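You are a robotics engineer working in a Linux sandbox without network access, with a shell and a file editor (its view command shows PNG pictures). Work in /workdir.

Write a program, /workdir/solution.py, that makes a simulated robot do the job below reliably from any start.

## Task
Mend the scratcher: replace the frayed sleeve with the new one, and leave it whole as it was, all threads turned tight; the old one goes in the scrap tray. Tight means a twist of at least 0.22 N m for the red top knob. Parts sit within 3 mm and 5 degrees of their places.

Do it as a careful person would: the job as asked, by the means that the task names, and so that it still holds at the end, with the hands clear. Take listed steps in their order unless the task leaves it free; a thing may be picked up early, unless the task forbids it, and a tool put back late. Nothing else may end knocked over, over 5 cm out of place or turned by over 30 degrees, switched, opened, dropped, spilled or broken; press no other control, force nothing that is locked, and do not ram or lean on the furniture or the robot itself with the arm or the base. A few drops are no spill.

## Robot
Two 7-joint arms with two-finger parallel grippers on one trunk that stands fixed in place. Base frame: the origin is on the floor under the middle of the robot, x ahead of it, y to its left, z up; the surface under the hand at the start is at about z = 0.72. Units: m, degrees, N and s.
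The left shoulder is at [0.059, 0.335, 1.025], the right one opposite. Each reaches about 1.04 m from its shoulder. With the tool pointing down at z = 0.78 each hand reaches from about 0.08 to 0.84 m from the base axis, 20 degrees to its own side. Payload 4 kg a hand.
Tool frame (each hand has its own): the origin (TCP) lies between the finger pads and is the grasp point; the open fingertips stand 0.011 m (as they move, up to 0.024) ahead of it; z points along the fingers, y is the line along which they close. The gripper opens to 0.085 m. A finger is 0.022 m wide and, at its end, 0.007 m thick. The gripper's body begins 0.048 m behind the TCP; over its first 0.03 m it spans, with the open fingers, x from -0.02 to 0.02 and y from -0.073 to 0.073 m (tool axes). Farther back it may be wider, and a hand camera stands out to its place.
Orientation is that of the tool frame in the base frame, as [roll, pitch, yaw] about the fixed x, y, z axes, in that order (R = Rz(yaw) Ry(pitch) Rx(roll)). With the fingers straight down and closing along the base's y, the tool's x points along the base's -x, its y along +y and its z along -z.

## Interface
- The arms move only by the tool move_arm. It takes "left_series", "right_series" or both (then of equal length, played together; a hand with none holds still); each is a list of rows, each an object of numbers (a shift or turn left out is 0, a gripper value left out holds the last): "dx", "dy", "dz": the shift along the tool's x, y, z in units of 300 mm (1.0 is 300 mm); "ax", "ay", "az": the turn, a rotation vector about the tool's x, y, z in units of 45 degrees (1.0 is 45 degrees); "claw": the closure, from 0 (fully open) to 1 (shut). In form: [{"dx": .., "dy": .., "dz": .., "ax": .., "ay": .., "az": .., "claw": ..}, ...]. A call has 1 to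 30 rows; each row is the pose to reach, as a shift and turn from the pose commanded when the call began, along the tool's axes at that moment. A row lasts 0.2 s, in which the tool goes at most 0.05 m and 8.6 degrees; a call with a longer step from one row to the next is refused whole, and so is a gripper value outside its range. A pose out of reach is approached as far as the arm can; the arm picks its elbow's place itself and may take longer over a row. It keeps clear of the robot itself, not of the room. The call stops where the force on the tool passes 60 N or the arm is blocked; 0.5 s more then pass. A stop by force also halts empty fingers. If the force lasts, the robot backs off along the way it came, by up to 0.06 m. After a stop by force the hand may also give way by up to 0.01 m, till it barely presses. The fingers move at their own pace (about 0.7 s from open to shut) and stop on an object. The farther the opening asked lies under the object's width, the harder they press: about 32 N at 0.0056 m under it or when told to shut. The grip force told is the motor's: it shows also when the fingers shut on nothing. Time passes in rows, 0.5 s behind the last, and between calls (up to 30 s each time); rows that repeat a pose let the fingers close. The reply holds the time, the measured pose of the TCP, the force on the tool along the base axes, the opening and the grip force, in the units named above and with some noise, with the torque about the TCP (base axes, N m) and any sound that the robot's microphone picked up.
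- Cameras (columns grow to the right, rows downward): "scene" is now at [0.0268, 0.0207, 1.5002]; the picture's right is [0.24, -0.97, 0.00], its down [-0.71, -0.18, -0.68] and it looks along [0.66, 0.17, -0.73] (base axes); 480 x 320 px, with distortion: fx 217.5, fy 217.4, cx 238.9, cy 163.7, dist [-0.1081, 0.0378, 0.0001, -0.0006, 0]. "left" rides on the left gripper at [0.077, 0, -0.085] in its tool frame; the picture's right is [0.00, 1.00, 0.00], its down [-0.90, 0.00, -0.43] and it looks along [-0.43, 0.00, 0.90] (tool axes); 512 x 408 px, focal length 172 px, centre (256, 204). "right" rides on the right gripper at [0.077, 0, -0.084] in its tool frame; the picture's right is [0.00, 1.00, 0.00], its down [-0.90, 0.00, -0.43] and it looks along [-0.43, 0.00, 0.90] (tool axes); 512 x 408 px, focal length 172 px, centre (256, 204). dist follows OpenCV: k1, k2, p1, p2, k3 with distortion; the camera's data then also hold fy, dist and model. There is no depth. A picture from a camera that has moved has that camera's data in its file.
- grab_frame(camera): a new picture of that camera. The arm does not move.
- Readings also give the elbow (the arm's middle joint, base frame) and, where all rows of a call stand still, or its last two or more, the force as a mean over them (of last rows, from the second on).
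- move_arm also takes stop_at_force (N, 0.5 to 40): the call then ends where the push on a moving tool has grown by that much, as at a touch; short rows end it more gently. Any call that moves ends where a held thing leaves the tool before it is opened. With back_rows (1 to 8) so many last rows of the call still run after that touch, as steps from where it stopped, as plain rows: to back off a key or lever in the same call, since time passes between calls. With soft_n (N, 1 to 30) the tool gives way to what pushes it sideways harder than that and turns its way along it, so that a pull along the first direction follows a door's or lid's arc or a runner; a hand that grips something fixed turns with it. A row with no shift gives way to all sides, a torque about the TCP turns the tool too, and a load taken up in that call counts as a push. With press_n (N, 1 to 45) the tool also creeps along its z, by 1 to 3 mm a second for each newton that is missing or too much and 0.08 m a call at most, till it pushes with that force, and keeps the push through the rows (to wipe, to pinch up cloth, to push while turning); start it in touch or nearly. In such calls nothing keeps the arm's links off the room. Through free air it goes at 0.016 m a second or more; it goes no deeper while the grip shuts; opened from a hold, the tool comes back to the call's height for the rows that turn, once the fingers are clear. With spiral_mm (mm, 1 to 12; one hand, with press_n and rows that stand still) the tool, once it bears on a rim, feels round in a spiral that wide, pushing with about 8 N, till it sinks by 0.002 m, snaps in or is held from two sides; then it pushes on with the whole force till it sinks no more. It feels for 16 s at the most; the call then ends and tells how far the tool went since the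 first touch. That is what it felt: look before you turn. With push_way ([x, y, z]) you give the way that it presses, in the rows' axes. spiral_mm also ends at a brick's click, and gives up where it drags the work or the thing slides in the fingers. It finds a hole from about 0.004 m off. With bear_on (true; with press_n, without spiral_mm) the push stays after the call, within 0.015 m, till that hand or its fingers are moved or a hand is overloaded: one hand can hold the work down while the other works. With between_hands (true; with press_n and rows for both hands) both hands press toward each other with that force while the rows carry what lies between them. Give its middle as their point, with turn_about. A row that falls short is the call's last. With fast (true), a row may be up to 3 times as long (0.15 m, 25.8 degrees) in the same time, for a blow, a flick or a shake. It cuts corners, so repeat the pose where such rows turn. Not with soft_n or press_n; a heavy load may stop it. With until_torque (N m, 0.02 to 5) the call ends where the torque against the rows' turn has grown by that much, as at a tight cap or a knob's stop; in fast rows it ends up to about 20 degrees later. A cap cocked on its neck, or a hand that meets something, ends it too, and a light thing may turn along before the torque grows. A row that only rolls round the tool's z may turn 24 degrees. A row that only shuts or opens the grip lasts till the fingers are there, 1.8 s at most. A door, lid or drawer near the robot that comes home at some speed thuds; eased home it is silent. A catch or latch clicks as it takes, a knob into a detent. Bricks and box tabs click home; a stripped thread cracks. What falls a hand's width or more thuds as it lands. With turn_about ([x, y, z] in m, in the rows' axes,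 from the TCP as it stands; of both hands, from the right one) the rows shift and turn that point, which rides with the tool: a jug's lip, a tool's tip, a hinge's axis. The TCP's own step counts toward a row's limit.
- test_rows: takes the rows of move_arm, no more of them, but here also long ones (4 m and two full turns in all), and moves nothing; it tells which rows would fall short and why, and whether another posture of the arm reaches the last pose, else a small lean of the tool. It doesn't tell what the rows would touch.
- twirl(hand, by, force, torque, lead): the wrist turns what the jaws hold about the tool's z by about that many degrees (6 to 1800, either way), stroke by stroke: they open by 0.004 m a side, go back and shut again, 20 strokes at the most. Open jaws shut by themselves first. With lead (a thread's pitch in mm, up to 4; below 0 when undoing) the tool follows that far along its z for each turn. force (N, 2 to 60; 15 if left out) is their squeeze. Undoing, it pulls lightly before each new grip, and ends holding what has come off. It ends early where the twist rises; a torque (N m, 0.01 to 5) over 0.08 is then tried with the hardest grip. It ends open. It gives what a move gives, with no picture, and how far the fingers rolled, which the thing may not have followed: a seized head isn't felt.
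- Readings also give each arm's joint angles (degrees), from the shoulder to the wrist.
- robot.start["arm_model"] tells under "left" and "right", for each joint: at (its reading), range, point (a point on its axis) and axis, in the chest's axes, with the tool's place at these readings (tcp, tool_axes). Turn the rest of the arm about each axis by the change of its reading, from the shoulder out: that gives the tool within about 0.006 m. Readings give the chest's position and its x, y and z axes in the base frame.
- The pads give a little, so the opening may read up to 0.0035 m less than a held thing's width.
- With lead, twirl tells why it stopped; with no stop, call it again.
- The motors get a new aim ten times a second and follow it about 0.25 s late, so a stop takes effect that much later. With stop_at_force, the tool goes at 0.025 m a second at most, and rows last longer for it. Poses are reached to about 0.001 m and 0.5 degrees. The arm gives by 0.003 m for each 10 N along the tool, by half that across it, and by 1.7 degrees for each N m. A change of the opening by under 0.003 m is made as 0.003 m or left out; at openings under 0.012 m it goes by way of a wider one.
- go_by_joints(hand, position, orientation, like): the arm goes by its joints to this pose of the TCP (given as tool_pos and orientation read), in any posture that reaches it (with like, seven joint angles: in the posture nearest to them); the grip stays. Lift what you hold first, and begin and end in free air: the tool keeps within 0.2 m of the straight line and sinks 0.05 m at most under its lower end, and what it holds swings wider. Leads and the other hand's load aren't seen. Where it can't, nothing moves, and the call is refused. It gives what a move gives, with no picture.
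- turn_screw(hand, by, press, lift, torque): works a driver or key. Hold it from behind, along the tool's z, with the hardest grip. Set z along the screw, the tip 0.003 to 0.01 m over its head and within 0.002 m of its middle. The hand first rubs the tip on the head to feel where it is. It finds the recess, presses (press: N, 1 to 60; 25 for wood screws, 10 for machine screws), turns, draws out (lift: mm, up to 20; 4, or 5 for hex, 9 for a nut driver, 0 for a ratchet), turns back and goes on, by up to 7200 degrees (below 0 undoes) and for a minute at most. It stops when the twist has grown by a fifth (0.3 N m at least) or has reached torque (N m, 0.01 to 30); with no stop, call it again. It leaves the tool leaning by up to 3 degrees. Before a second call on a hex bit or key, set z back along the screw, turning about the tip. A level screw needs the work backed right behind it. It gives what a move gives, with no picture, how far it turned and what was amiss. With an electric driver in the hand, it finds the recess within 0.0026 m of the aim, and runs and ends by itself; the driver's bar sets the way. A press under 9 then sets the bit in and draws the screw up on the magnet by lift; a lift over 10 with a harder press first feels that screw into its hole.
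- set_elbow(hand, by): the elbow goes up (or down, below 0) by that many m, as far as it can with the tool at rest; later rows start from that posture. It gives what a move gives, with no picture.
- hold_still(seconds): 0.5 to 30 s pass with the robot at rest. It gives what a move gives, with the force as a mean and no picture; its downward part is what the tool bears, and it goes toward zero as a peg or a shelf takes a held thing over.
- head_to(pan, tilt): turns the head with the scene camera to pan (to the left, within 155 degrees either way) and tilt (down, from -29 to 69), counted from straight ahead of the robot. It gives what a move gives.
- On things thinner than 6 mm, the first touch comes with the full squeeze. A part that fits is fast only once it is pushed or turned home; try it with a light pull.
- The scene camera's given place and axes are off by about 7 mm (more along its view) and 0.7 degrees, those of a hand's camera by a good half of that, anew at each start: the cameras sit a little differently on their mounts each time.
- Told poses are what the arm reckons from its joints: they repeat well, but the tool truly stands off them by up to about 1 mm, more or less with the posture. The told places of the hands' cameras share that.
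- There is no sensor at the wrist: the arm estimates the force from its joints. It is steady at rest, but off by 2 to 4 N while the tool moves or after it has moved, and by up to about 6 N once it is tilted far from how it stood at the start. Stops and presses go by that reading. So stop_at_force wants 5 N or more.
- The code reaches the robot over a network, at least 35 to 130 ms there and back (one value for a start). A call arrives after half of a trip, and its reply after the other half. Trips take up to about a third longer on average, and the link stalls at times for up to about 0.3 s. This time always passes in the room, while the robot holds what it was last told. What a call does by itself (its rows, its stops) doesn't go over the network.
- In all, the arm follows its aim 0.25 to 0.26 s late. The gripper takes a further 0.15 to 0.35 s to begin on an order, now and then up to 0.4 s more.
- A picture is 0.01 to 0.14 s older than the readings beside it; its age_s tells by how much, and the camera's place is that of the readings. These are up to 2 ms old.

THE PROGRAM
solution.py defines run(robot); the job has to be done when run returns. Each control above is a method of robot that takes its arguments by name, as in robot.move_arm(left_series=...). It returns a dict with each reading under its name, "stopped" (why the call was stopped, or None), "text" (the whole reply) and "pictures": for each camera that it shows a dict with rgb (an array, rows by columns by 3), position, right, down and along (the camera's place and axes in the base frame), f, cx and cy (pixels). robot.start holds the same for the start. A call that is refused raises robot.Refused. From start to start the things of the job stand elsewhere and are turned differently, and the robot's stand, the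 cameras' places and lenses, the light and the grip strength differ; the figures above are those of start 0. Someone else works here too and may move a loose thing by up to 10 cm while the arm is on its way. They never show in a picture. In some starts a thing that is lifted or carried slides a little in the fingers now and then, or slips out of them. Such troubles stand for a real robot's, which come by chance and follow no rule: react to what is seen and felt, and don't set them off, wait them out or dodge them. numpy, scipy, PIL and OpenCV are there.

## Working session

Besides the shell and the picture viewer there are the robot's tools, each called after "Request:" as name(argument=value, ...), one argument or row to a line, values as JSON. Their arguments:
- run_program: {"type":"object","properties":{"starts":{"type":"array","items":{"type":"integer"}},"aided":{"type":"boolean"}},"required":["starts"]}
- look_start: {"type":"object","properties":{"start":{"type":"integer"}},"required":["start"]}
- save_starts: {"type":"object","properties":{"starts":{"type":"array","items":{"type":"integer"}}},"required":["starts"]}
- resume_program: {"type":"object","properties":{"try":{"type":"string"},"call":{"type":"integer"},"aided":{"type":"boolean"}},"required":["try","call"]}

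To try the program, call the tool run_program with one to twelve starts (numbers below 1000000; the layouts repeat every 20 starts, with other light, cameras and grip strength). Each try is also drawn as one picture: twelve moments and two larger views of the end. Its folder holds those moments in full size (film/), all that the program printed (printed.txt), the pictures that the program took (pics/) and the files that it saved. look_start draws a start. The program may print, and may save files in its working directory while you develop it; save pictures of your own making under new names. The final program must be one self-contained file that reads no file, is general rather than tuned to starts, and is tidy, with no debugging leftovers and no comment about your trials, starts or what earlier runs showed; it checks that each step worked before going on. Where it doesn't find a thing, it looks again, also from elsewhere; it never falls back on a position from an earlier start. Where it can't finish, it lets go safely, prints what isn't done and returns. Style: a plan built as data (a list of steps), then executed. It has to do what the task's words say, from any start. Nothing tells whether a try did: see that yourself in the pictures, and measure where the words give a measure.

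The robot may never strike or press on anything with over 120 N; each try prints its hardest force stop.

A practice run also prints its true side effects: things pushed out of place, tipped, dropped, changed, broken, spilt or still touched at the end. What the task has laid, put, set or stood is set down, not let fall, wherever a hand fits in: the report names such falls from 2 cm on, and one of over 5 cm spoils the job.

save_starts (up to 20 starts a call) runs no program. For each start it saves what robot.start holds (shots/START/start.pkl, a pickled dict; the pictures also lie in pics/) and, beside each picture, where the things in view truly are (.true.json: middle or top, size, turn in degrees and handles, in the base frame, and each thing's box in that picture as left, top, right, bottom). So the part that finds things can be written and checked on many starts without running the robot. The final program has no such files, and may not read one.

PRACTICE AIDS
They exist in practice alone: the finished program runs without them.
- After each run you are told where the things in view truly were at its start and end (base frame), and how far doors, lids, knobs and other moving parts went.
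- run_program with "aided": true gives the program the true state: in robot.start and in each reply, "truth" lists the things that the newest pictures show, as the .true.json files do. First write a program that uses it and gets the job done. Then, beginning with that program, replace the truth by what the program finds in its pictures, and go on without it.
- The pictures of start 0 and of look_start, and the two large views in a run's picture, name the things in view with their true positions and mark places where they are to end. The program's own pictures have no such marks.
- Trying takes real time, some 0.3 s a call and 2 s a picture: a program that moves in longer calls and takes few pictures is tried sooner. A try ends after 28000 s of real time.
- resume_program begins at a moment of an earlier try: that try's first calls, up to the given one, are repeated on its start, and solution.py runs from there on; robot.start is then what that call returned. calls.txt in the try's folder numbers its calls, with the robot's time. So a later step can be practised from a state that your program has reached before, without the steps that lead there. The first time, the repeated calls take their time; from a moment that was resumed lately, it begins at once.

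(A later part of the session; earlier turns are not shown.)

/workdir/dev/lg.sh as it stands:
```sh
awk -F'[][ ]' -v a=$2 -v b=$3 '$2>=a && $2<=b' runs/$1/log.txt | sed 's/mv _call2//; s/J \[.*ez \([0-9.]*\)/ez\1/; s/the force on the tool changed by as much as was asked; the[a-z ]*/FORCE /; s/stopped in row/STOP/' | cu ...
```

View /workdir/pics/a.png

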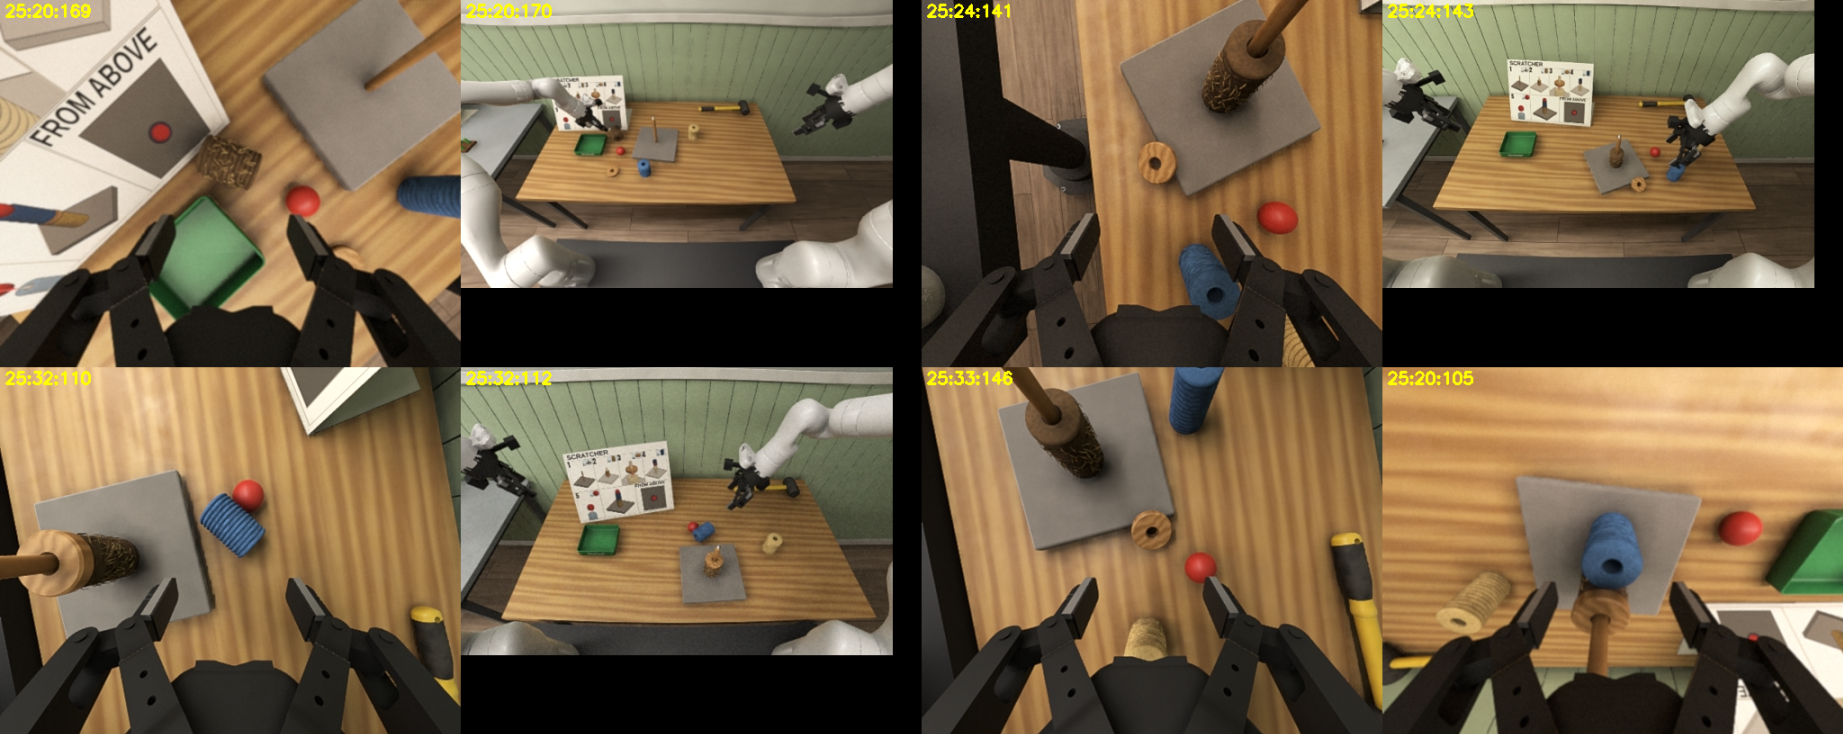

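```bash
cd /workdir && sh dev/lg.sh 025_start22 139 152 190; echo ...; sh dev/lg.sh 025_start22 232 247 190
```

```text
[139 310s]  see load wooden collar True change (0.1 0.7 0.3) err (0.4 2.0 115.9) lean 0.0 true 0
[140 315s]  mv _move2 r 16 [0.7256, -0.1671, 0.7859] F [1.9, -0.7, 0.8] Tz 0.47 w 0.058 39.6 ez1.11   load err (133.1 -121.9 -54.1) tilt 0 est 0.3
[141 316s]  mv _move2 r 4 [0.6923, -0.1542, 0.787] F [1.2, 0.1, -0.1] Tz 0.25 w 0.085 0.1 ez1.11  
[142 316s] ##   DROP wooden collar z 0.77 -> [0.594, -0.037, 0.827] 0
[143 324s]  mv _move2 r 19 [0.6924, -0.1541, 0.9742] F [3.1, 0.4, -0.3] Tz 0.67 w 0.085 0.1 ez1.23  
[144 324s]  see plate head (8.4 3.8) 
[145 328s]  mv _move2 r 12 [0.6624, -0.2524, 0.9943] F [-0.3, -0.3, -0.6] Tz 0.08 w 0.085 0.0 ez1.38  
[146 328s]  see find_standing wooden collar (129.7 -127.8 -100.0) 0.73 lean 0/0 h 0
[146 328s]  see find_standing wooden collar NONE
[147 330s]  mv _move2 r 7 [0.6874, -0.2177, 0.8596] F [0.9, 0.6, -0.4] Tz 0.18 w 0.085 0.0 ez1.32  
[148 330s]  see find_standing wooden collar (128.7 -129.0 -100.0) 0.71 lean 0/0 h 0
[148 330s] ## put the frayed sleeve in the scrap tray
[150 334s]  mv _move2 r 14 [0.45, -0.42, 1.0795] F [1.8, 0.1, 1.0] Tz 0.13 w 0.085 0.1 ez1.44  
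[151 337s]  mv _move2 l 12 [0.568, 0.0817, 0.9739] F [-2.2, -1.0, 0.8] Tz 0.27 w 0.0853 0.1 ez1.35  
[152 337s]  see find_standing frayed sleeve (1.1 0.2 0.0) 0.26 lean 0/0 h 0
[152 337s]  see plate hand (1.2 -0.5) 
[152 337s]  see find_standing frayed sleeve (1.1 0.2 0.0) 0.25 lean 0/0 h 0
...
[232 492s]  mv _move2 r 15 [0.6248, -0.0758, 0.9564] F [1.1, 0.4, -0.2] Tz 0.21 w 0.059 42.2 ez1.31   load err (32.7 -31.3 116.0) tilt 0 est 0.2
[233 493s]  mv _move2 r 4 [0.6233, -0.141, 0.9566] F [0.7, 0.2, -1.4] Tz 0.39 w 0.085 0.0 ez1.29  
[234 493s] ##   DROP wooden collar z 0.94 -> [0.594, -0.037, 0.827] 0
[235 494s]  mv _move2 r 2 [0.6234, -0.1413, 0.9746] F [0.9, 0.5, -0.9] Tz 0.45 w 0.085 0.2 ez1.3  
[236 494s]  see plate head (8.4 3.8) 
[237 497s]  mv _move2 r 10 [0.5865, -0.1749, 0.9946] F [0.0, 0.8, -1.3] Tz 0.21 w 0.085 0.1 ez1.4  
[238 497s]  see find_standing wooden collar (112.7 -176.1 -100.0) 0.52 lean 0/0 h 0
[238 497s]  see find_standing wooden collar NONE
[239 500s]  mv _move2 r 9 [0.6679, -0.2639, 0.8598] F [1.8, 2.2, -0.9] Tz 0.25 w 0.085 0.1 ez1.33  
[240 500s]  see find_standing wooden collar (112.8 -176.3 -100.0) 0.60 lean 0/0 h 0
[241 503s]  mv _move2 r 10 [0.7063, -0.2134, 0.9735] F [0.1, 1.9, 0.2] Tz 0.15 w 0.085 0.0 ez1.23  
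[242 511s]  mv _move2 r 19 [0.7069, -0.2129, 0.7925] F [0.3, 3.0, 0.5] Tz 0.23 w 0.085 0.1 ez1.2  
[243 511s]  see find_standing wooden collar (113.5 -176.3 -99.9) 0.68 lean 0/0 h 0
[244 513s]  mv _move2 r 5 [0.7072, -0.2128, 0.7429] F [1.6, 2.5, 0.8] Tz 0.21 w 0.085 0.0 ez1.18  
[245 515s]  mv grip r 1 [0.7073, -0.2128, 0.7433] F [1.6, 2.3, 0.9] Tz 0.23 w 0.0598 42.2 ez1.18  
[245 515s]  spot wooden collar right [ 0.76 -0.19  0.73] 0.0s
[245 515s] ##   the right arm cannot get the wooden collar at [ 0.76 -0.19  0.73]
[245 515s]  spot wooden collar right [ 0.76 -0.19  0.73] 0.0s
[245 515s] ##   the right arm cannot get the wooden collar at [ 0.76 -0.19  0.73]
[245 515s]  spot wooden collar right [ 0.76 -0.19  0.73] 0.0s
[245 515s] ##   the right arm cannot get the wooden collar at [ 0.76 -0.19  0.73]
[245 515s]  spot wooden collar right [ 0.76 -0.19  0.73] 0.0s
[245 515s] ##   the right arm cannot get the wooden collar at [ 0.76 -0.19  0.73]
[246 516s]  mv lower r 5 [0.7078, -0.2127, 0.7434] F [1.9, 2.3, 0.3] Tz 0.2 w 0.0598 42.6 ez1.18 STOP 3 (right hand): FORCE (113.7 -175.8 -99.8) tilt 0 est 0.1
[247 518s]  mv grip r 1 [0.7079, -0.2137, 0.7433] F [1.9, 2.6, 0.8] Tz 0.21 w 0.0853 0.0 ez1.17  
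```

View /workdir/runs/025_start22/film.png

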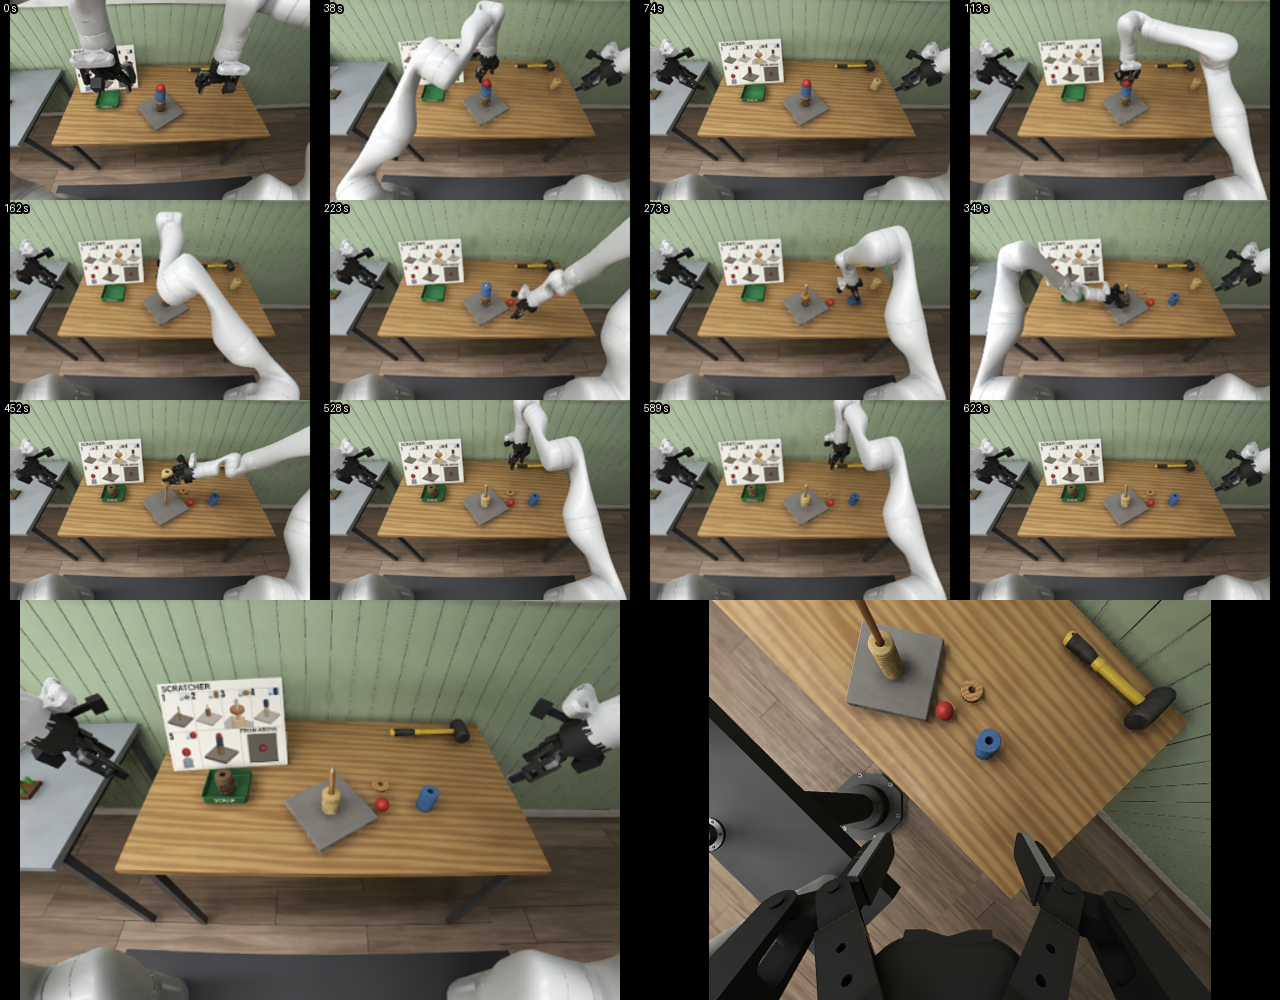

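```bash
cd /workdir && cat dev/src/a_head.py && cat dev/src/c_arm.py
```

```text
"""Mend the scratcher: swap its frayed sleeve for the new one and screw the knob tight again.

The head camera maps the table; the hand cameras, calibrated on the red knob, measure each
part just before it is taken and again in the fingers. PLAN, at the end, lists the steps.
Lengths are in metres and angles in degrees, in the robot's base frame.
"""
from dataclasses import dataclass, field

import cv2
import numpy as np
from scipy.optimize import least_squares
from scipy.spatial.transform import Rotation

UP = np.array([0.0, 0.0, 1.0])

# Sizes and heights of the things of the job.
TABLE = 0.72
PLATE_HALF, PLATE_TOP = 0.11, TABLE + 0.022
POST_TOP, STUD_TOP = TABLE + 0.192, TABLE + 0.204
POST_RADIUS, STUD_RADIUS, BORE, BEVEL = 0.008, 0.004, 0.0085, 0.0023
FLAT_RADIUS = 0.0187
TRAY_HALF, TRAY_FLOOR, TRAY_RIM = (0.075, 0.065), TABLE + 0.004, TABLE + 0.035
PITCH, THREAD_TURNS, TIGHT = 0.00125, 6.4, 0.22


@dataclass(eq=False)
class Part:
    """A loose part of the scratcher. The knob's centre is that of its ball."""
    name: str
    colour: str
    radius: float
    below: float  # from the centre to the underside
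    above: float  # from the centre to the top
    seat: float  # height of the centre on the post
    place: str = 'post'  # 'post', 'table', 'hand', 'tray' or 'unknown'
    centre: np.ndarray = None
    axis: np.ndarray = field(default_factory=UP.copy)

    @property
    def is_ball(self):
        return self.colour == 'red'

    @property
    def is_thin(self):
        return self.above < 0.01

    def depth(self, axis):
        """How far the part reaches below its centre when its axis points this way."""
        lean = np.radians(lean_of(axis))
        if self.is_ball:
            return self.radius if lean > 0.7 else self.below * np.cos(lean) + FLAT_RADIUS * np.sin(lean)
        return self.below * abs(np.cos(lean)) + self.radius * np.sin(lean)


@dataclass
class Sighting:
    centre: np.ndarray
    axis: np.ndarray
    score: float


def best_of(sightings):
    return max(filter(None, sightings), key=lambda sighting: sighting.score, default=None)


def make_parts():
    return {
        'knob': Part('red knob', 'red', 0.024, 0.015, 0.024, POST_TOP + 0.015),
        'blue': Part('blue sleeve', 'blue', 0.028, 0.039, 0.039, PLATE_TOP + 0.131),
        'collar': Part('wooden collar', 'wood', 0.0297, 0.007, 0.007, PLATE_TOP + 0.085),
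        'frayed': Part('frayed sleeve', 'brown', 0.028, 0.039, 0.039, PLATE_TOP + 0.039),
        'new': Part('new sleeve', 'beige', 0.028, 0.039, 0.039, PLATE_TOP + 0.039, 'unknown'),
    }


class Trouble(Exception):
    """A step did not work out; it may be tried again."""


# ---------------------------------------------------------------- geometry

def norm(vectors):
    return np.linalg.norm(vectors, axis=-1)


def unit(vectors):
    return vectors / np.maximum(norm(vectors), 1e-12)[..., None]


def at_height(point, z):
    return np.array([point[0], point[1], z])


def level(heading):
    """The horizontal unit vector with this heading (or one for each of several)."""
    angle = np.radians(heading)
    return np.stack([np.cos(angle), np.sin(angle), np.zeros_like(angle)], axis=-1)


def heading_of(vector):
    return np.degrees(np.arctan2(vector[1], vector[0]))


def wrap(angle):
    return (angle + 180) % 360 - 180


def lean_of(axis):
    return np.degrees(np.arccos(np.clip(axis[2], -1, 1)))


def turn_between(start, end):
    """The shortest rotation that takes one unit vector to another."""
    about = np.cross(start, end) + [1e-9, 0, 0]
    return Rotation.from_rotvec(unit(about) * np.arctan2(norm(about), start @ end))


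def attitude(heading, tilt, roll=0.0):
    """The tool pointing down, tilted towards the heading; with no roll its camera is on top."""
    angles = np.stack(np.broadcast_arrays(heading, 180 - tilt, 180 + roll), axis=-1)
    return Rotation.from_euler('ZYZ', angles, degrees=True)


def facing(rotation):
    """The heading of an attitude."""
    return heading_of(rotation.apply([0, 1.0, 0])) + 90


# ---------------------------------------------------------------- the arms

OPEN = 0.085
WRIST = 0.31  # from the TCP back to the wrist
REACH = np.array([0.305, 0.723])  # how near to the shoulder and how far from it the wrist can be
HIGH = STUD_TOP + 0.07  # a TCP this high clears the whole scratcher
GUARD = 12.0  # N: ends a move that should meet nothing
SIDE_TILT = 65.0  # sleeves are held from the side, so that the post can pass through them
SLANT = 35.0  # the tilt at which the knob is held where the arm cannot get straight above it
HARD_PINCH, LIGHT_PINCH, LOOSE_PINCH = 0.039, 0.0445, 0.064  # openings asked round the knob
REST_JOINTS = [-20, 6, 14, 100, -28, 72, 87]

CAMERA = np.array([0.077, 0.0, -0.085])  # in tool axes

# The open hand and the wrist as spheres in tool axes: x, y, z, radius.
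HAND = np.array([[x, y * side, z, r] for side in (-1, 1) for x, y, z, r in (
    (0.006, 0.045, 0.012, 0.007), (-0.006, 0.045, 0.012, 0.007), (0, 0.049, -0.008, 0.013),
    (0, 0.053, -0.035, 0.02), (0, 0.053, -0.065, 0.022))]
    + [[0, 0, -0.09, 0.042], [0.077, 0, -0.095, 0.028]]
    + [[0, 0, z, 0.05] for z in np.arange(-0.14, -0.35, -0.04)])


class Link:
    """The robot's controls, keeping the newest readings."""

    def __init__(self, robot):
        self.robot = robot
        self.readings = dict(robot.start)

    def call(self, control, **arguments):
        try:
            reply = getattr(self.robot, control)(**arguments)
        except self.robot.Refused as refusal:
            raise Trouble(f'{control} was refused: {refusal}') from refusal
        self.readings.update(reply)
        return reply

    def look(self, camera, mount=np.zeros(7)):
        return View(self.call('grab_frame', camera=camera)['pictures'][camera], mount)


class Arm:
    """One arm with its hand, its camera and the part that it holds."""

    def __init__(self, link, side):
        self.link, self.side = link, side
        self.sign = 1 if side == 'left' else -1
        self.shoulder = np.array([0.06, 0.335 * self.sign, 1.025])
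        self.mount = np.zeros(7)
        self.resting = False
        self.missed = []  # poses that turned out to be out of reach
        self.load = None
        self.load_centre, self.load_axis = np.zeros(3), -UP  # in tool axes
        self.aim = self.pose()  # rows count from the commanded pose, which is kept here

    def read(self, name):
        return np.array(self.link.readings[f'{self.side}_{name}'], float)

    def pose(self):
        return self.read('tool_pos'), Rotation.from_euler('xyz', self.read('orientation'), degrees=True)

    def look(self):
        return self.link.look(self.side, self.mount)

    def distance(self, point):
        return norm((point - self.shoulder)[:2])

    def reaches(self, position, rotation):
        if any(norm(position - spot) < 0.04 and (rotation * turn.inv()).magnitude() < 0.2 for spot, turn in self.missed):
            return False
        return REACH[0] < norm(position - rotation.apply(UP * WRIST) - self.shoulder) < REACH[1]

    def reachable(self, position, rotation):
        """The pose, shifted horizontally by as much as it takes to come within reach."""
        wrist = position - rotation.apply(UP * WRIST) - self.shoulder
        limits = np.sqrt(np.maximum((REACH + [0.001, -0.001]) ** 2 - wrist[2] ** 2, 0))
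        return position + unit(at_height(wrist, 0)) * (np.clip(norm(wrist[:2]), *limits) - norm(wrist[:2])), rotation

    def heading(self, point, swing):
        """The heading at a point that is swung inwards by so much from straight out."""
        return heading_of(point - self.shoulder) - self.sign * swing

    def swing(self, position, rotation):
        return wrap(self.sign * (self.heading(position, 0) - facing(rotation)))

    def easy_swing(self, point):
        return np.interp(self.distance(point), [0.36, 0.5, 0.6, 0.7, 0.8, 0.9], [85, 55, 45, 40, 35, 25])

    def between(self, start, end, pace):
        """Poses along a straight line, turning the way that keeps the wrist from winding up."""
        yaw = wrap(self.heading(end[0], 0) - self.heading(start[0], 0))
        yaw -= self.sign * (self.swing(*end) - self.swing(*start))
        rest = (start[1].inv() * Rotation.from_euler('z', -yaw, degrees=True) * end[1]).as_rotvec()
        count = int(max(norm(end[0] - start[0]) / pace, (abs(yaw) + np.degrees(norm(rest))) / 8)) + 1
        return [(start[0] + share * (end[0] - start[0]),
                 Rotation.from_euler('z', share * yaw, degrees=True) * start[1] * Rotation.from_rotvec(share * rest))
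                for share in np.arange(1, count + 1) / count]

    @staticmethod
    def row(shift=(0, 0, 0), turn=(0, 0, 0)):
        return dict(zip(('dx', 'dy', 'dz', 'ax', 'ay', 'az'),
                        [float(s) / 0.3 for s in shift] + [float(t) / 45 for t in turn]))

    def play(self, rows, end, **options):
        """Run rows that lead to the pose `end`; tells why they stopped, if they did."""
        self.resting = False
        stopped = self.link.call('move_arm', **{f'{self.side}_series': rows}, **options)['stopped']
        position, rotation = self.pose()
        miss, twist = position - end[0], (rotation * end[1].inv()).as_rotvec()
        if stopped or 'press_n' in options or norm(miss) > 0.004 or norm(twist) > 0.03:
            self.aim = position, rotation
        else:
            share = 0.25 if norm(self.read('contact_force')) < 6 else 0.0
            self.aim = end[0] + share * miss, Rotation.from_rotvec(share * twist) * end[1]
        part = self.load
        if part and self.read('grip_width') < 2 * part.radius - 0.0068:
            part.place, part.centre, self.load = 'unknown', self.load_pose()[0], None
            raise Trouble(f'the {part.name} slipped out of the {self.side} hand')
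        return stopped

    def try_move(self, *poses, pace=0.04, slack=0.008, **options):
        """Go through the poses in straight lines; tells why it stopped short, if it did."""
        path = []
        for start, end in zip((self.aim,) + poses, poses):
            path += self.between(start, end, pace)
        path[:-1] = [self.reachable(*pose) for pose in path[:-1]]
        while path:
            position, rotation = self.aim
            turns = [(rotation.inv() * pose[1]).as_rotvec(degrees=True) for pose in path[:30]]
            count = next((i for i, turn in enumerate(turns) if norm(turn) > 160), len(turns))
            rows = [self.row(rotation.inv().apply(pose[0] - position), turn)
                    for pose, turn in zip(path[:count], turns)]
            stopped = self.play(rows, path[count - 1], **options)
            if stopped:
                return stopped
            if norm(self.aim[0] - path[count - 1][0]) > (0.02 if path[count:] else slack):
                self.missed.append(path[count - 1])
                return 'the pose is out of reach'
            path = path[count:]
        return None

    def move(self, *poses, **options):
        stopped = self.try_move(*poses, **options)
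        if stopped:
            raise Trouble(f'the {self.side} arm did not get there: {stopped}')

    def creep(self, *poses):
        """A slow move among the things, which a light touch ends."""
        self.move(*poses, pace=0.01, stop_at_force=GUARD)

    def shifted(self, shift):
        return self.aim[0] + shift, self.aim[1]

    def lower(self, depth, force=6.0):
        """Go down by at most `depth`; tells whether something was touched."""
        return bool(self.try_move(self.shifted(-UP * depth), pace=0.005, stop_at_force=force))

    def travel(self, position, rotation, **options):
        """Go to a pose above the things, by way of a safe height."""
        here, held = self.aim
        lifted = [self.reachable(at_height(spot, max(spot[2], HIGH)), turn)
                  for spot, turn in ((here, held), (position, rotation))]
        self.move(*lifted * bool(norm((position - here)[:2]) > 0.03), (position, rotation), **options)

    def grip(self, width):
        self.play([{'claw': 1 - width / OPEN}], self.aim)
        return float(self.read('grip_width'))

    def open(self):
        if self.read('grip_width') < OPEN - 0.004:
            self.grip(OPEN)

    def rest(self):
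        """Go to a pose and posture in which the arm neither hides the table nor hinders the other."""
        if self.resting:
            return
        position, rotation = np.array([0.45, 0.42 * self.sign, 1.08]), attitude(-45 * self.sign, 25)
        if self.aim[0][2] < HIGH + 0.05:
            self.travel(position, rotation)
        if abs(self.read('joint angles') - REST_JOINTS).max() > 30:
            self.link.call('go_by_joints', hand=self.side, position=position.tolist(), like=REST_JOINTS,
                           orientation=rotation.as_euler('xyz', degrees=True).tolist())
            self.aim = self.pose()
        if norm(self.aim[0] - position) > 0.005:
            self.move((position, rotation))
        self.resting = True

    def note_load(self, part, centre, axis):
        position, rotation = self.pose()
        self.load, part.place = part, 'hand'
        self.load_centre, self.load_axis = rotation.inv().apply(centre - position), rotation.inv().apply(axis)

    def load_pose(self):
        """Centre and axis of the held part."""
        position, rotation = self.pose()
        return position + rotation.apply(self.load_centre), rotation.apply(self.load_axis)

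    def placing(self, centre, rotation):
        """The pose with this rotation that brings the held part's centre to a place."""
        return centre - rotation.apply(self.load_centre), rotation

    def upright(self, rotation):
        """The nearest rotation in which the held part stands upright."""
        return turn_between(rotation.apply(self.load_axis), UP) * rotation

    def feel_down(self, force, width_mm):
        """Press the held part down and let it feel round for the post."""
        way = self.aim[1].inv().apply(-UP).tolist()
        self.play([self.row()] * 3, self.aim, press_n=force, spiral_mm=width_mm, push_way=way)

    def room_to_turn(self, centre, sense):
        """How far the hand can turn about the vertical through `centre` (+1: anticlockwise)."""
        position, rotation = self.aim
        limit = 160 if lean_of(rotation.apply(-UP)) < 5 else 75
        most = limit + sense * self.sign * self.swing(position, rotation)
        for angle in range(0, int(most), 2):
            turn = Rotation.from_euler('z', sense * (angle + 2), degrees=True)
            if not self.reaches(centre + turn.apply(position - centre), turn * rotation):
                return angle
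        return max(most, 0)

    def revolve(self, centre, angle, rise=0.0, **options):
        """Turn about the vertical through `centre`, anticlockwise from above, while rising."""
        position, rotation = self.aim
        way = rotation.inv().apply(UP)
        if lean_of(-way) < 5:
            step, way, centre = 24.0, -UP, position
        else:
            step = 8.0
            options['turn_about'] = rotation.inv().apply(centre - position).tolist()
        count = int(abs(angle) / step) + 1
        rows = [self.row(way * rise * i / count, way * angle * i / count) for i in range(1, count + 1)]
        turn = Rotation.from_rotvec(rotation.apply(way) * angle, degrees=True)
        return self.play(rows, (centre + turn.apply(position - centre) + UP * rise, turn * rotation), **options)
```

```bash
cd /workdir && cat dev/src/d_scene.py
```

```text
# ---------------------------------------------------------------- the scene

def box_gap(points, centre, heading, half):
    """Horizontal distance from points to a rectangle."""
    offsets = (points - centre) @ np.array([level(heading), level(heading + 90)]).T
    return norm(np.maximum(abs(offsets) - half, 0))


def apart(points, point):
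    """Horizontal distance."""
    return norm((points - point)[..., :2])


def grasp(part, centre, heading, tilt):
    """The tool's pose on a part that stands upright at `centre`."""
    rotation = attitude(heading, tilt)
    if part.is_ball:
        return centre - rotation.apply(UP * (0.012 if tilt else 0.008)), rotation
    if part.is_thin:  # only the fingertips' lower corners can hold a thin part
        return centre + UP * 0.0135 - level(heading) * 0.007, rotation
    return centre + UP * 0.015, rotation


def way_in(position, rotation):
    """The poses from which a grasp is looked at: from high up, from just over the part, and from close by."""
    ahead = rotation.apply(UP) * [1, 1, 0]
    near = position - ahead * 0.075 + UP * (0.042 - 0.03 * norm(ahead))
    top = max(HIGH - 0.02 - near[2], 0)
    return [(near + (UP - 0.35 * ahead) * rise, rotation) for rise in (top, min(top, 0.07), 0)]


def settling(part, axis_in_tool):
    """The tilt at which to set a part down so that it stands, or at least lies nearer to that.

    Returns the number of regrasps that will still be needed, with a fraction for the strain.
    The knob stays put not only on its flat, but also leaning by 60, 120 or 150 degrees.
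    """
    tilts = np.arange(-25, 64 if part.is_ball else 71, 1.0)
    axes = attitude(0, tilts).apply(axis_in_tool)
    leans = np.degrees(np.arccos(np.clip(axes[:, 2], -1, 1)))
    if part.is_ball:
        rests = [(0, 0, 22), (1, 60, 7), (2, 120, 7), (2.5, 150, 7), (3, 180, 10)]
    else:
        rests = [(0, 0, 20), (1, 90, 5)]
    costs = np.min([np.where(abs(leans - lean) < slack, steps, 9) + abs(leans - lean) / 100
                    for steps, lean, slack in rests], axis=0)
    return costs.min(), tilts[costs.argmin()]


class Scene:
    """Where the things are, and where there is room."""

    def __init__(self, arms):
        self.arms = arms
        self.parts = make_parts()
        self.post = self.plate_heading = self.tray = self.tray_heading = None
        self.map = self.free = self.inland = self.clutter = None

    def move_post(self, post, heading=None):
        self.post = at_height(post, PLATE_TOP)
        self.plate_heading = self.plate_heading if heading is None else heading
        for part in self.parts.values():
            if part.place == 'post':
                part.centre = at_height(post, part.seat if part.centre is None else part.centre[2])

    def seat(self, part):
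        return at_height(self.post, part.seat)

    def loose(self, but):
        return [part for part in self.parts.values() if part is not but and part.place in ('table', 'tray')]

    def plate_gap(self, points):
        return box_gap(points, self.post, self.plate_heading, PLATE_HALF)

    def tray_gap(self, points):
        return box_gap(points, self.tray, self.tray_heading, TRAY_HALF)

    def ground(self, point):
        """The height of what lies under a point."""
        return PLATE_TOP if self.plate_gap(point) == 0 else TRAY_FLOOR if self.tray_gap(point) == 0 else TABLE

    def draw_map(self, view):
        """Map the distance to anything but bare table, to the table's edge and to tall clutter."""
        grid = self.map = Grid(np.array([0.55, 0.0, TABLE]), 0.85, 0.01)

        def distances(mask):
            return cv2.distanceTransform(mask.astype(np.uint8), cv2.DIST_L2, 5) * grid.cell

        def opened(mask):
            return cv2.morphologyEx(cv2.medianBlur(mask.astype(np.uint8), 3), cv2.MORPH_OPEN, np.ones((3, 3)))

        redness, warmth, light = np.moveaxis(grid.read(view, view.tone) - view.wood, -1, 0)
        labels = cv2.connectedComponents(opened((abs(redness) < 0.2) & (abs(warmth) < 0.24) & (light > -0.7)),
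                                         connectivity=4)[1]
        table = labels == np.bincount(labels[(apart(grid.points, self.post) < 0.25) & (labels > 0)]).argmax()
        hull = cv2.convexHull(cv2.findNonZero(table.astype(np.uint8)))
        self.free = distances(table)
        self.inland = distances(cv2.fillConvexPoly(np.zeros(table.shape, np.uint8), hull, 1))
        pale = (warmth < -0.35) & (light > -0.1) & (redness > -0.5)
        self.clutter = distances(1 - opened(pale & (self.inland > 0.02) & (self.plate_gap(grid.points) > 0.03)))

    def block(self, point):
        """Note that something is in the way at a place."""
        self.free = np.minimum(self.free, np.maximum(apart(self.map.points, point) - 0.04, 0))

    def on_map(self, values, points):
        cells = np.round((points - self.map.points[0, 0])[..., :2] / self.map.cell).astype(int)
        return values[tuple(np.moveaxis(np.clip(cells, 0, len(values) - 1), -1, 0))]

    def room(self, poses, part, spheres=HAND, berth=0.0):
        """The least gap between the hand in these poses and all things but `part`.

        The post and what is on it count as wider by `berth`, or not at all if that is None.
        """
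        points = np.concatenate([position + rotation.apply(spheres[:, :3]) for position, rotation in poses])
        things = [(self.plate_gap(points), PLATE_TOP),
                  (self.on_map(self.clutter, points) + 0.2 * (points[:, 2] - TABLE), TABLE + 0.27)]
        if part.centre is None or part.place == 'hand' or self.tray_gap(part.centre) > 0:
            things.append((self.tray_gap(points), TRAY_RIM))
        for other in self.loose(part):
            wide = other.radius if other.axis[2] > 0.9 else np.hypot(other.radius, other.below)
            things.append((apart(points, other.centre) - wide - 0.003, other.centre[2] + max(other.above, other.depth(other.axis))))
        if berth is not None:
            stack = [other.centre[2] + other.above for other in self.parts.values() if other.place == 'post']
            things += [(apart(points, self.post) - POST_RADIUS - berth, STUD_TOP),
                       (apart(points, self.post) - 0.031, max(stack, default=PLATE_TOP))]
        gaps = [np.hypot(np.maximum(gap, 0), np.maximum(points[:, 2] - top, 0)) for gap, top in things]
        return np.min(np.array(gaps) - np.tile(spheres[:, 3], len(poses)))

    def tilt_for(self, arm, part):
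        """The knob is held from straight above if the arm gets there, else from aslant."""
        if not part.is_ball:
            return SIDE_TILT
        return 0.0 if arm.reaches(at_height(self.post, HIGH - 0.015), attitude(0, 0)) else SLANT

    def approach(self, arm, part, centre, tilt=None):
        """The heading from which the hand best gets at a place, and the room that it has there."""
        tilt = self.tilt_for(arm, part) if tilt is None else tilt
        berth = None if apart(centre, self.post) < 0.02 else 0.0
        choices = []
        for change in (0, 15, -15, 30, -30, 45, -45, 60, -60, 75, -75, -90, -105):
            swing = arm.easy_swing(centre) + change
            pose = grasp(part, centre, arm.heading(centre, swing), tilt)
            poses = [pose, *way_in(*pose), (at_height(pose[0], HIGH - 0.02), pose[1])]
            if (10 if tilt > 45 else -70) <= swing <= 115 and all(arm.reaches(*each) for each in poses):
                room = self.room(poses, part, berth=berth)
                choices.append((min(room, 0.015) - abs(change) * 5e-5, arm.heading(centre, swing), room))
                if room > 0.015:
                    break
        return max(choices)[1:] if choices else (None, -1.0)

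    def heading_for(self, arm, part, centre, tilt=None):
        heading, _ = self.approach(arm, part, centre, tilt)
        if heading is None:
            raise Trouble(f'the {arm.side} arm cannot get the {part.name} at {np.round(centre, 2)}')
        return heading

    def best_arm(self, part, places, arms):
        """Of these arms the one that gets at all the places best, or None."""
        merits = []
        for arm in arms:
            room = min(self.approach(arm, part, place)[1] for place in places)
            if room > (0.002 if part.place == 'table' else -0.5):
                far = max(arm.distance(place) for place in places)
                merits.append((20 * min(room, 0.01) - far + 0.03 * (not arm.resting), arm))
        return max(merits, key=lambda merit: merit[0])[1] if merits else None

    def ways_to_right(self, arm, part):
        """Grasps from above on a fallen part, as (cost, offset from its centre, rotation)."""
        if part.is_ball or part.axis[2] > 0.7:
            headings = heading_of(part.axis) + np.arange(0, 360, 15)
        else:
            headings = heading_of(part.axis) + np.array([0, 180])
        for heading in headings:
            for tilt in (-25, -15, -5, 5, 20, 35, 50):
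                rotation = attitude(heading, tilt)
                axis = part.axis if part.is_ball or part.axis[2] > 0.7 else np.sign(part.axis @ level(heading)) * part.axis
                if part.is_ball:
                    offsets = [rotation.apply(UP) * -0.012]
                elif part.axis[2] > 0.7:
                    offsets = [UP * max(0.016, part.above - 0.012)] * (abs(tilt) < 21)
                else:
                    offsets = [axis * min(0.012, part.above / 2) + UP * rise for rise in (0.006, 0.016)]
                for extra, offset in enumerate(offsets):
                    poses = [(part.centre + offset + UP * rise, rotation) for rise in (0, 0.05, 0.1, 0.16, 0.21)]
                    swing = arm.swing(*poses[0])
                    if abs(swing - 10) > (150 if tilt < 10 else 80) or not all(arm.reaches(*pose) for pose in poses):
                        continue
                    room = self.room(poses, part)
                    if room > 0.001:
                        steps = settling(part, rotation.inv().apply(axis))[0]
                        yield (steps + 0.1 * extra - 25 * min(room, 0.012) + abs(swing - 30) / 1500
                               + 0.3 * arm.distance(part.centre), offset, rotation, axis)

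    def corridors(self, part):
        """Where the hands will have to be, low down, for the steps with the other parts."""
        bottom = self.parts['new']
        wanted = [(arm, bottom, self.seat(bottom)) for arm in self.arms]
        wanted.append((self.arms[0], bottom, self.tray + UP * bottom.below))
        wanted += [(min(self.arms, key=lambda arm: arm.distance(other.centre)), other, other.centre)
                   for other in self.loose(part) if other.place == 'table']
        points = [self.post[None]]
        for arm, other, centre in wanted:
            heading, _ = self.approach(arm, other, centre)
            if heading is not None:
                pose = grasp(other, centre, heading, self.tilt_for(arm, other))
                points += [position + rotation.apply(HAND[:, :3]) for position, rotation in (pose, way_in(*pose)[-1])]
        points = np.concatenate(points)
        return points[points[:, 2] - 0.06 < TABLE + part.below + part.above]

    def free_spot(self, arm, part, near, taker=None):
        """A clear place for a part, well in from the table's edges and out of the hands' way."""
        taker = taker or arm
        spots = self.map.points[::2, ::2].reshape(-1, 3)
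        gap = np.min([self.on_map(self.free, spots), self.plate_gap(spots), self.tray_gap(spots)]
                     + [apart(spots, other.centre) - 0.05 for other in self.loose(part)], axis=0)
        spots, gap = spots[gap > 0.06], gap[gap > 0.06]
        cost = apart(spots, near) - 1.5 * np.minimum(gap, 0.09) - np.minimum(self.on_map(self.inland, spots), 0.27)
        for each in (arm, taker):
            far = apart(spots, each.shoulder)
            cost += 0.4 * np.maximum(far - 0.55, 0) + np.maximum(0.33 - far, 0)
        cost += 0.15 * (apart(spots[:, None], self.corridors(part)).min(axis=1) < 0.085)
        best = 0.0, None
        for centre in spots[np.argsort(cost)[:200]] + UP * part.below:
            room = min(self.approach(each, part, centre)[1] for each in {arm, taker})
            if room > best[0]:
                best = room, centre
            if room > 0.014:
                break
        if best[1] is None:
            raise Trouble(f'there is no free place for the {part.name}')
        return best[1]

    def carrying_heights(self, arm, poses, berth):
        """For each pose the lowest height of the TCP at which hand and load clear the things."""
        part = arm.load
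        spheres = np.vstack([HAND, [*arm.load_centre, np.hypot(part.radius, part.below)]])
        heights = []
        for position, rotation in poses:
            hang = part.depth(rotation.apply(arm.load_axis)) - rotation.apply(arm.load_centre)[2]
            top = STUD_TOP + 0.012 + hang
            heights.append(next((z for z in np.arange(TRAY_RIM + 0.012 + hang, top, 0.03)
                                 if self.room([(at_height(position, z), rotation)], part, spheres, berth) > 0.012), top))
        return heights
```

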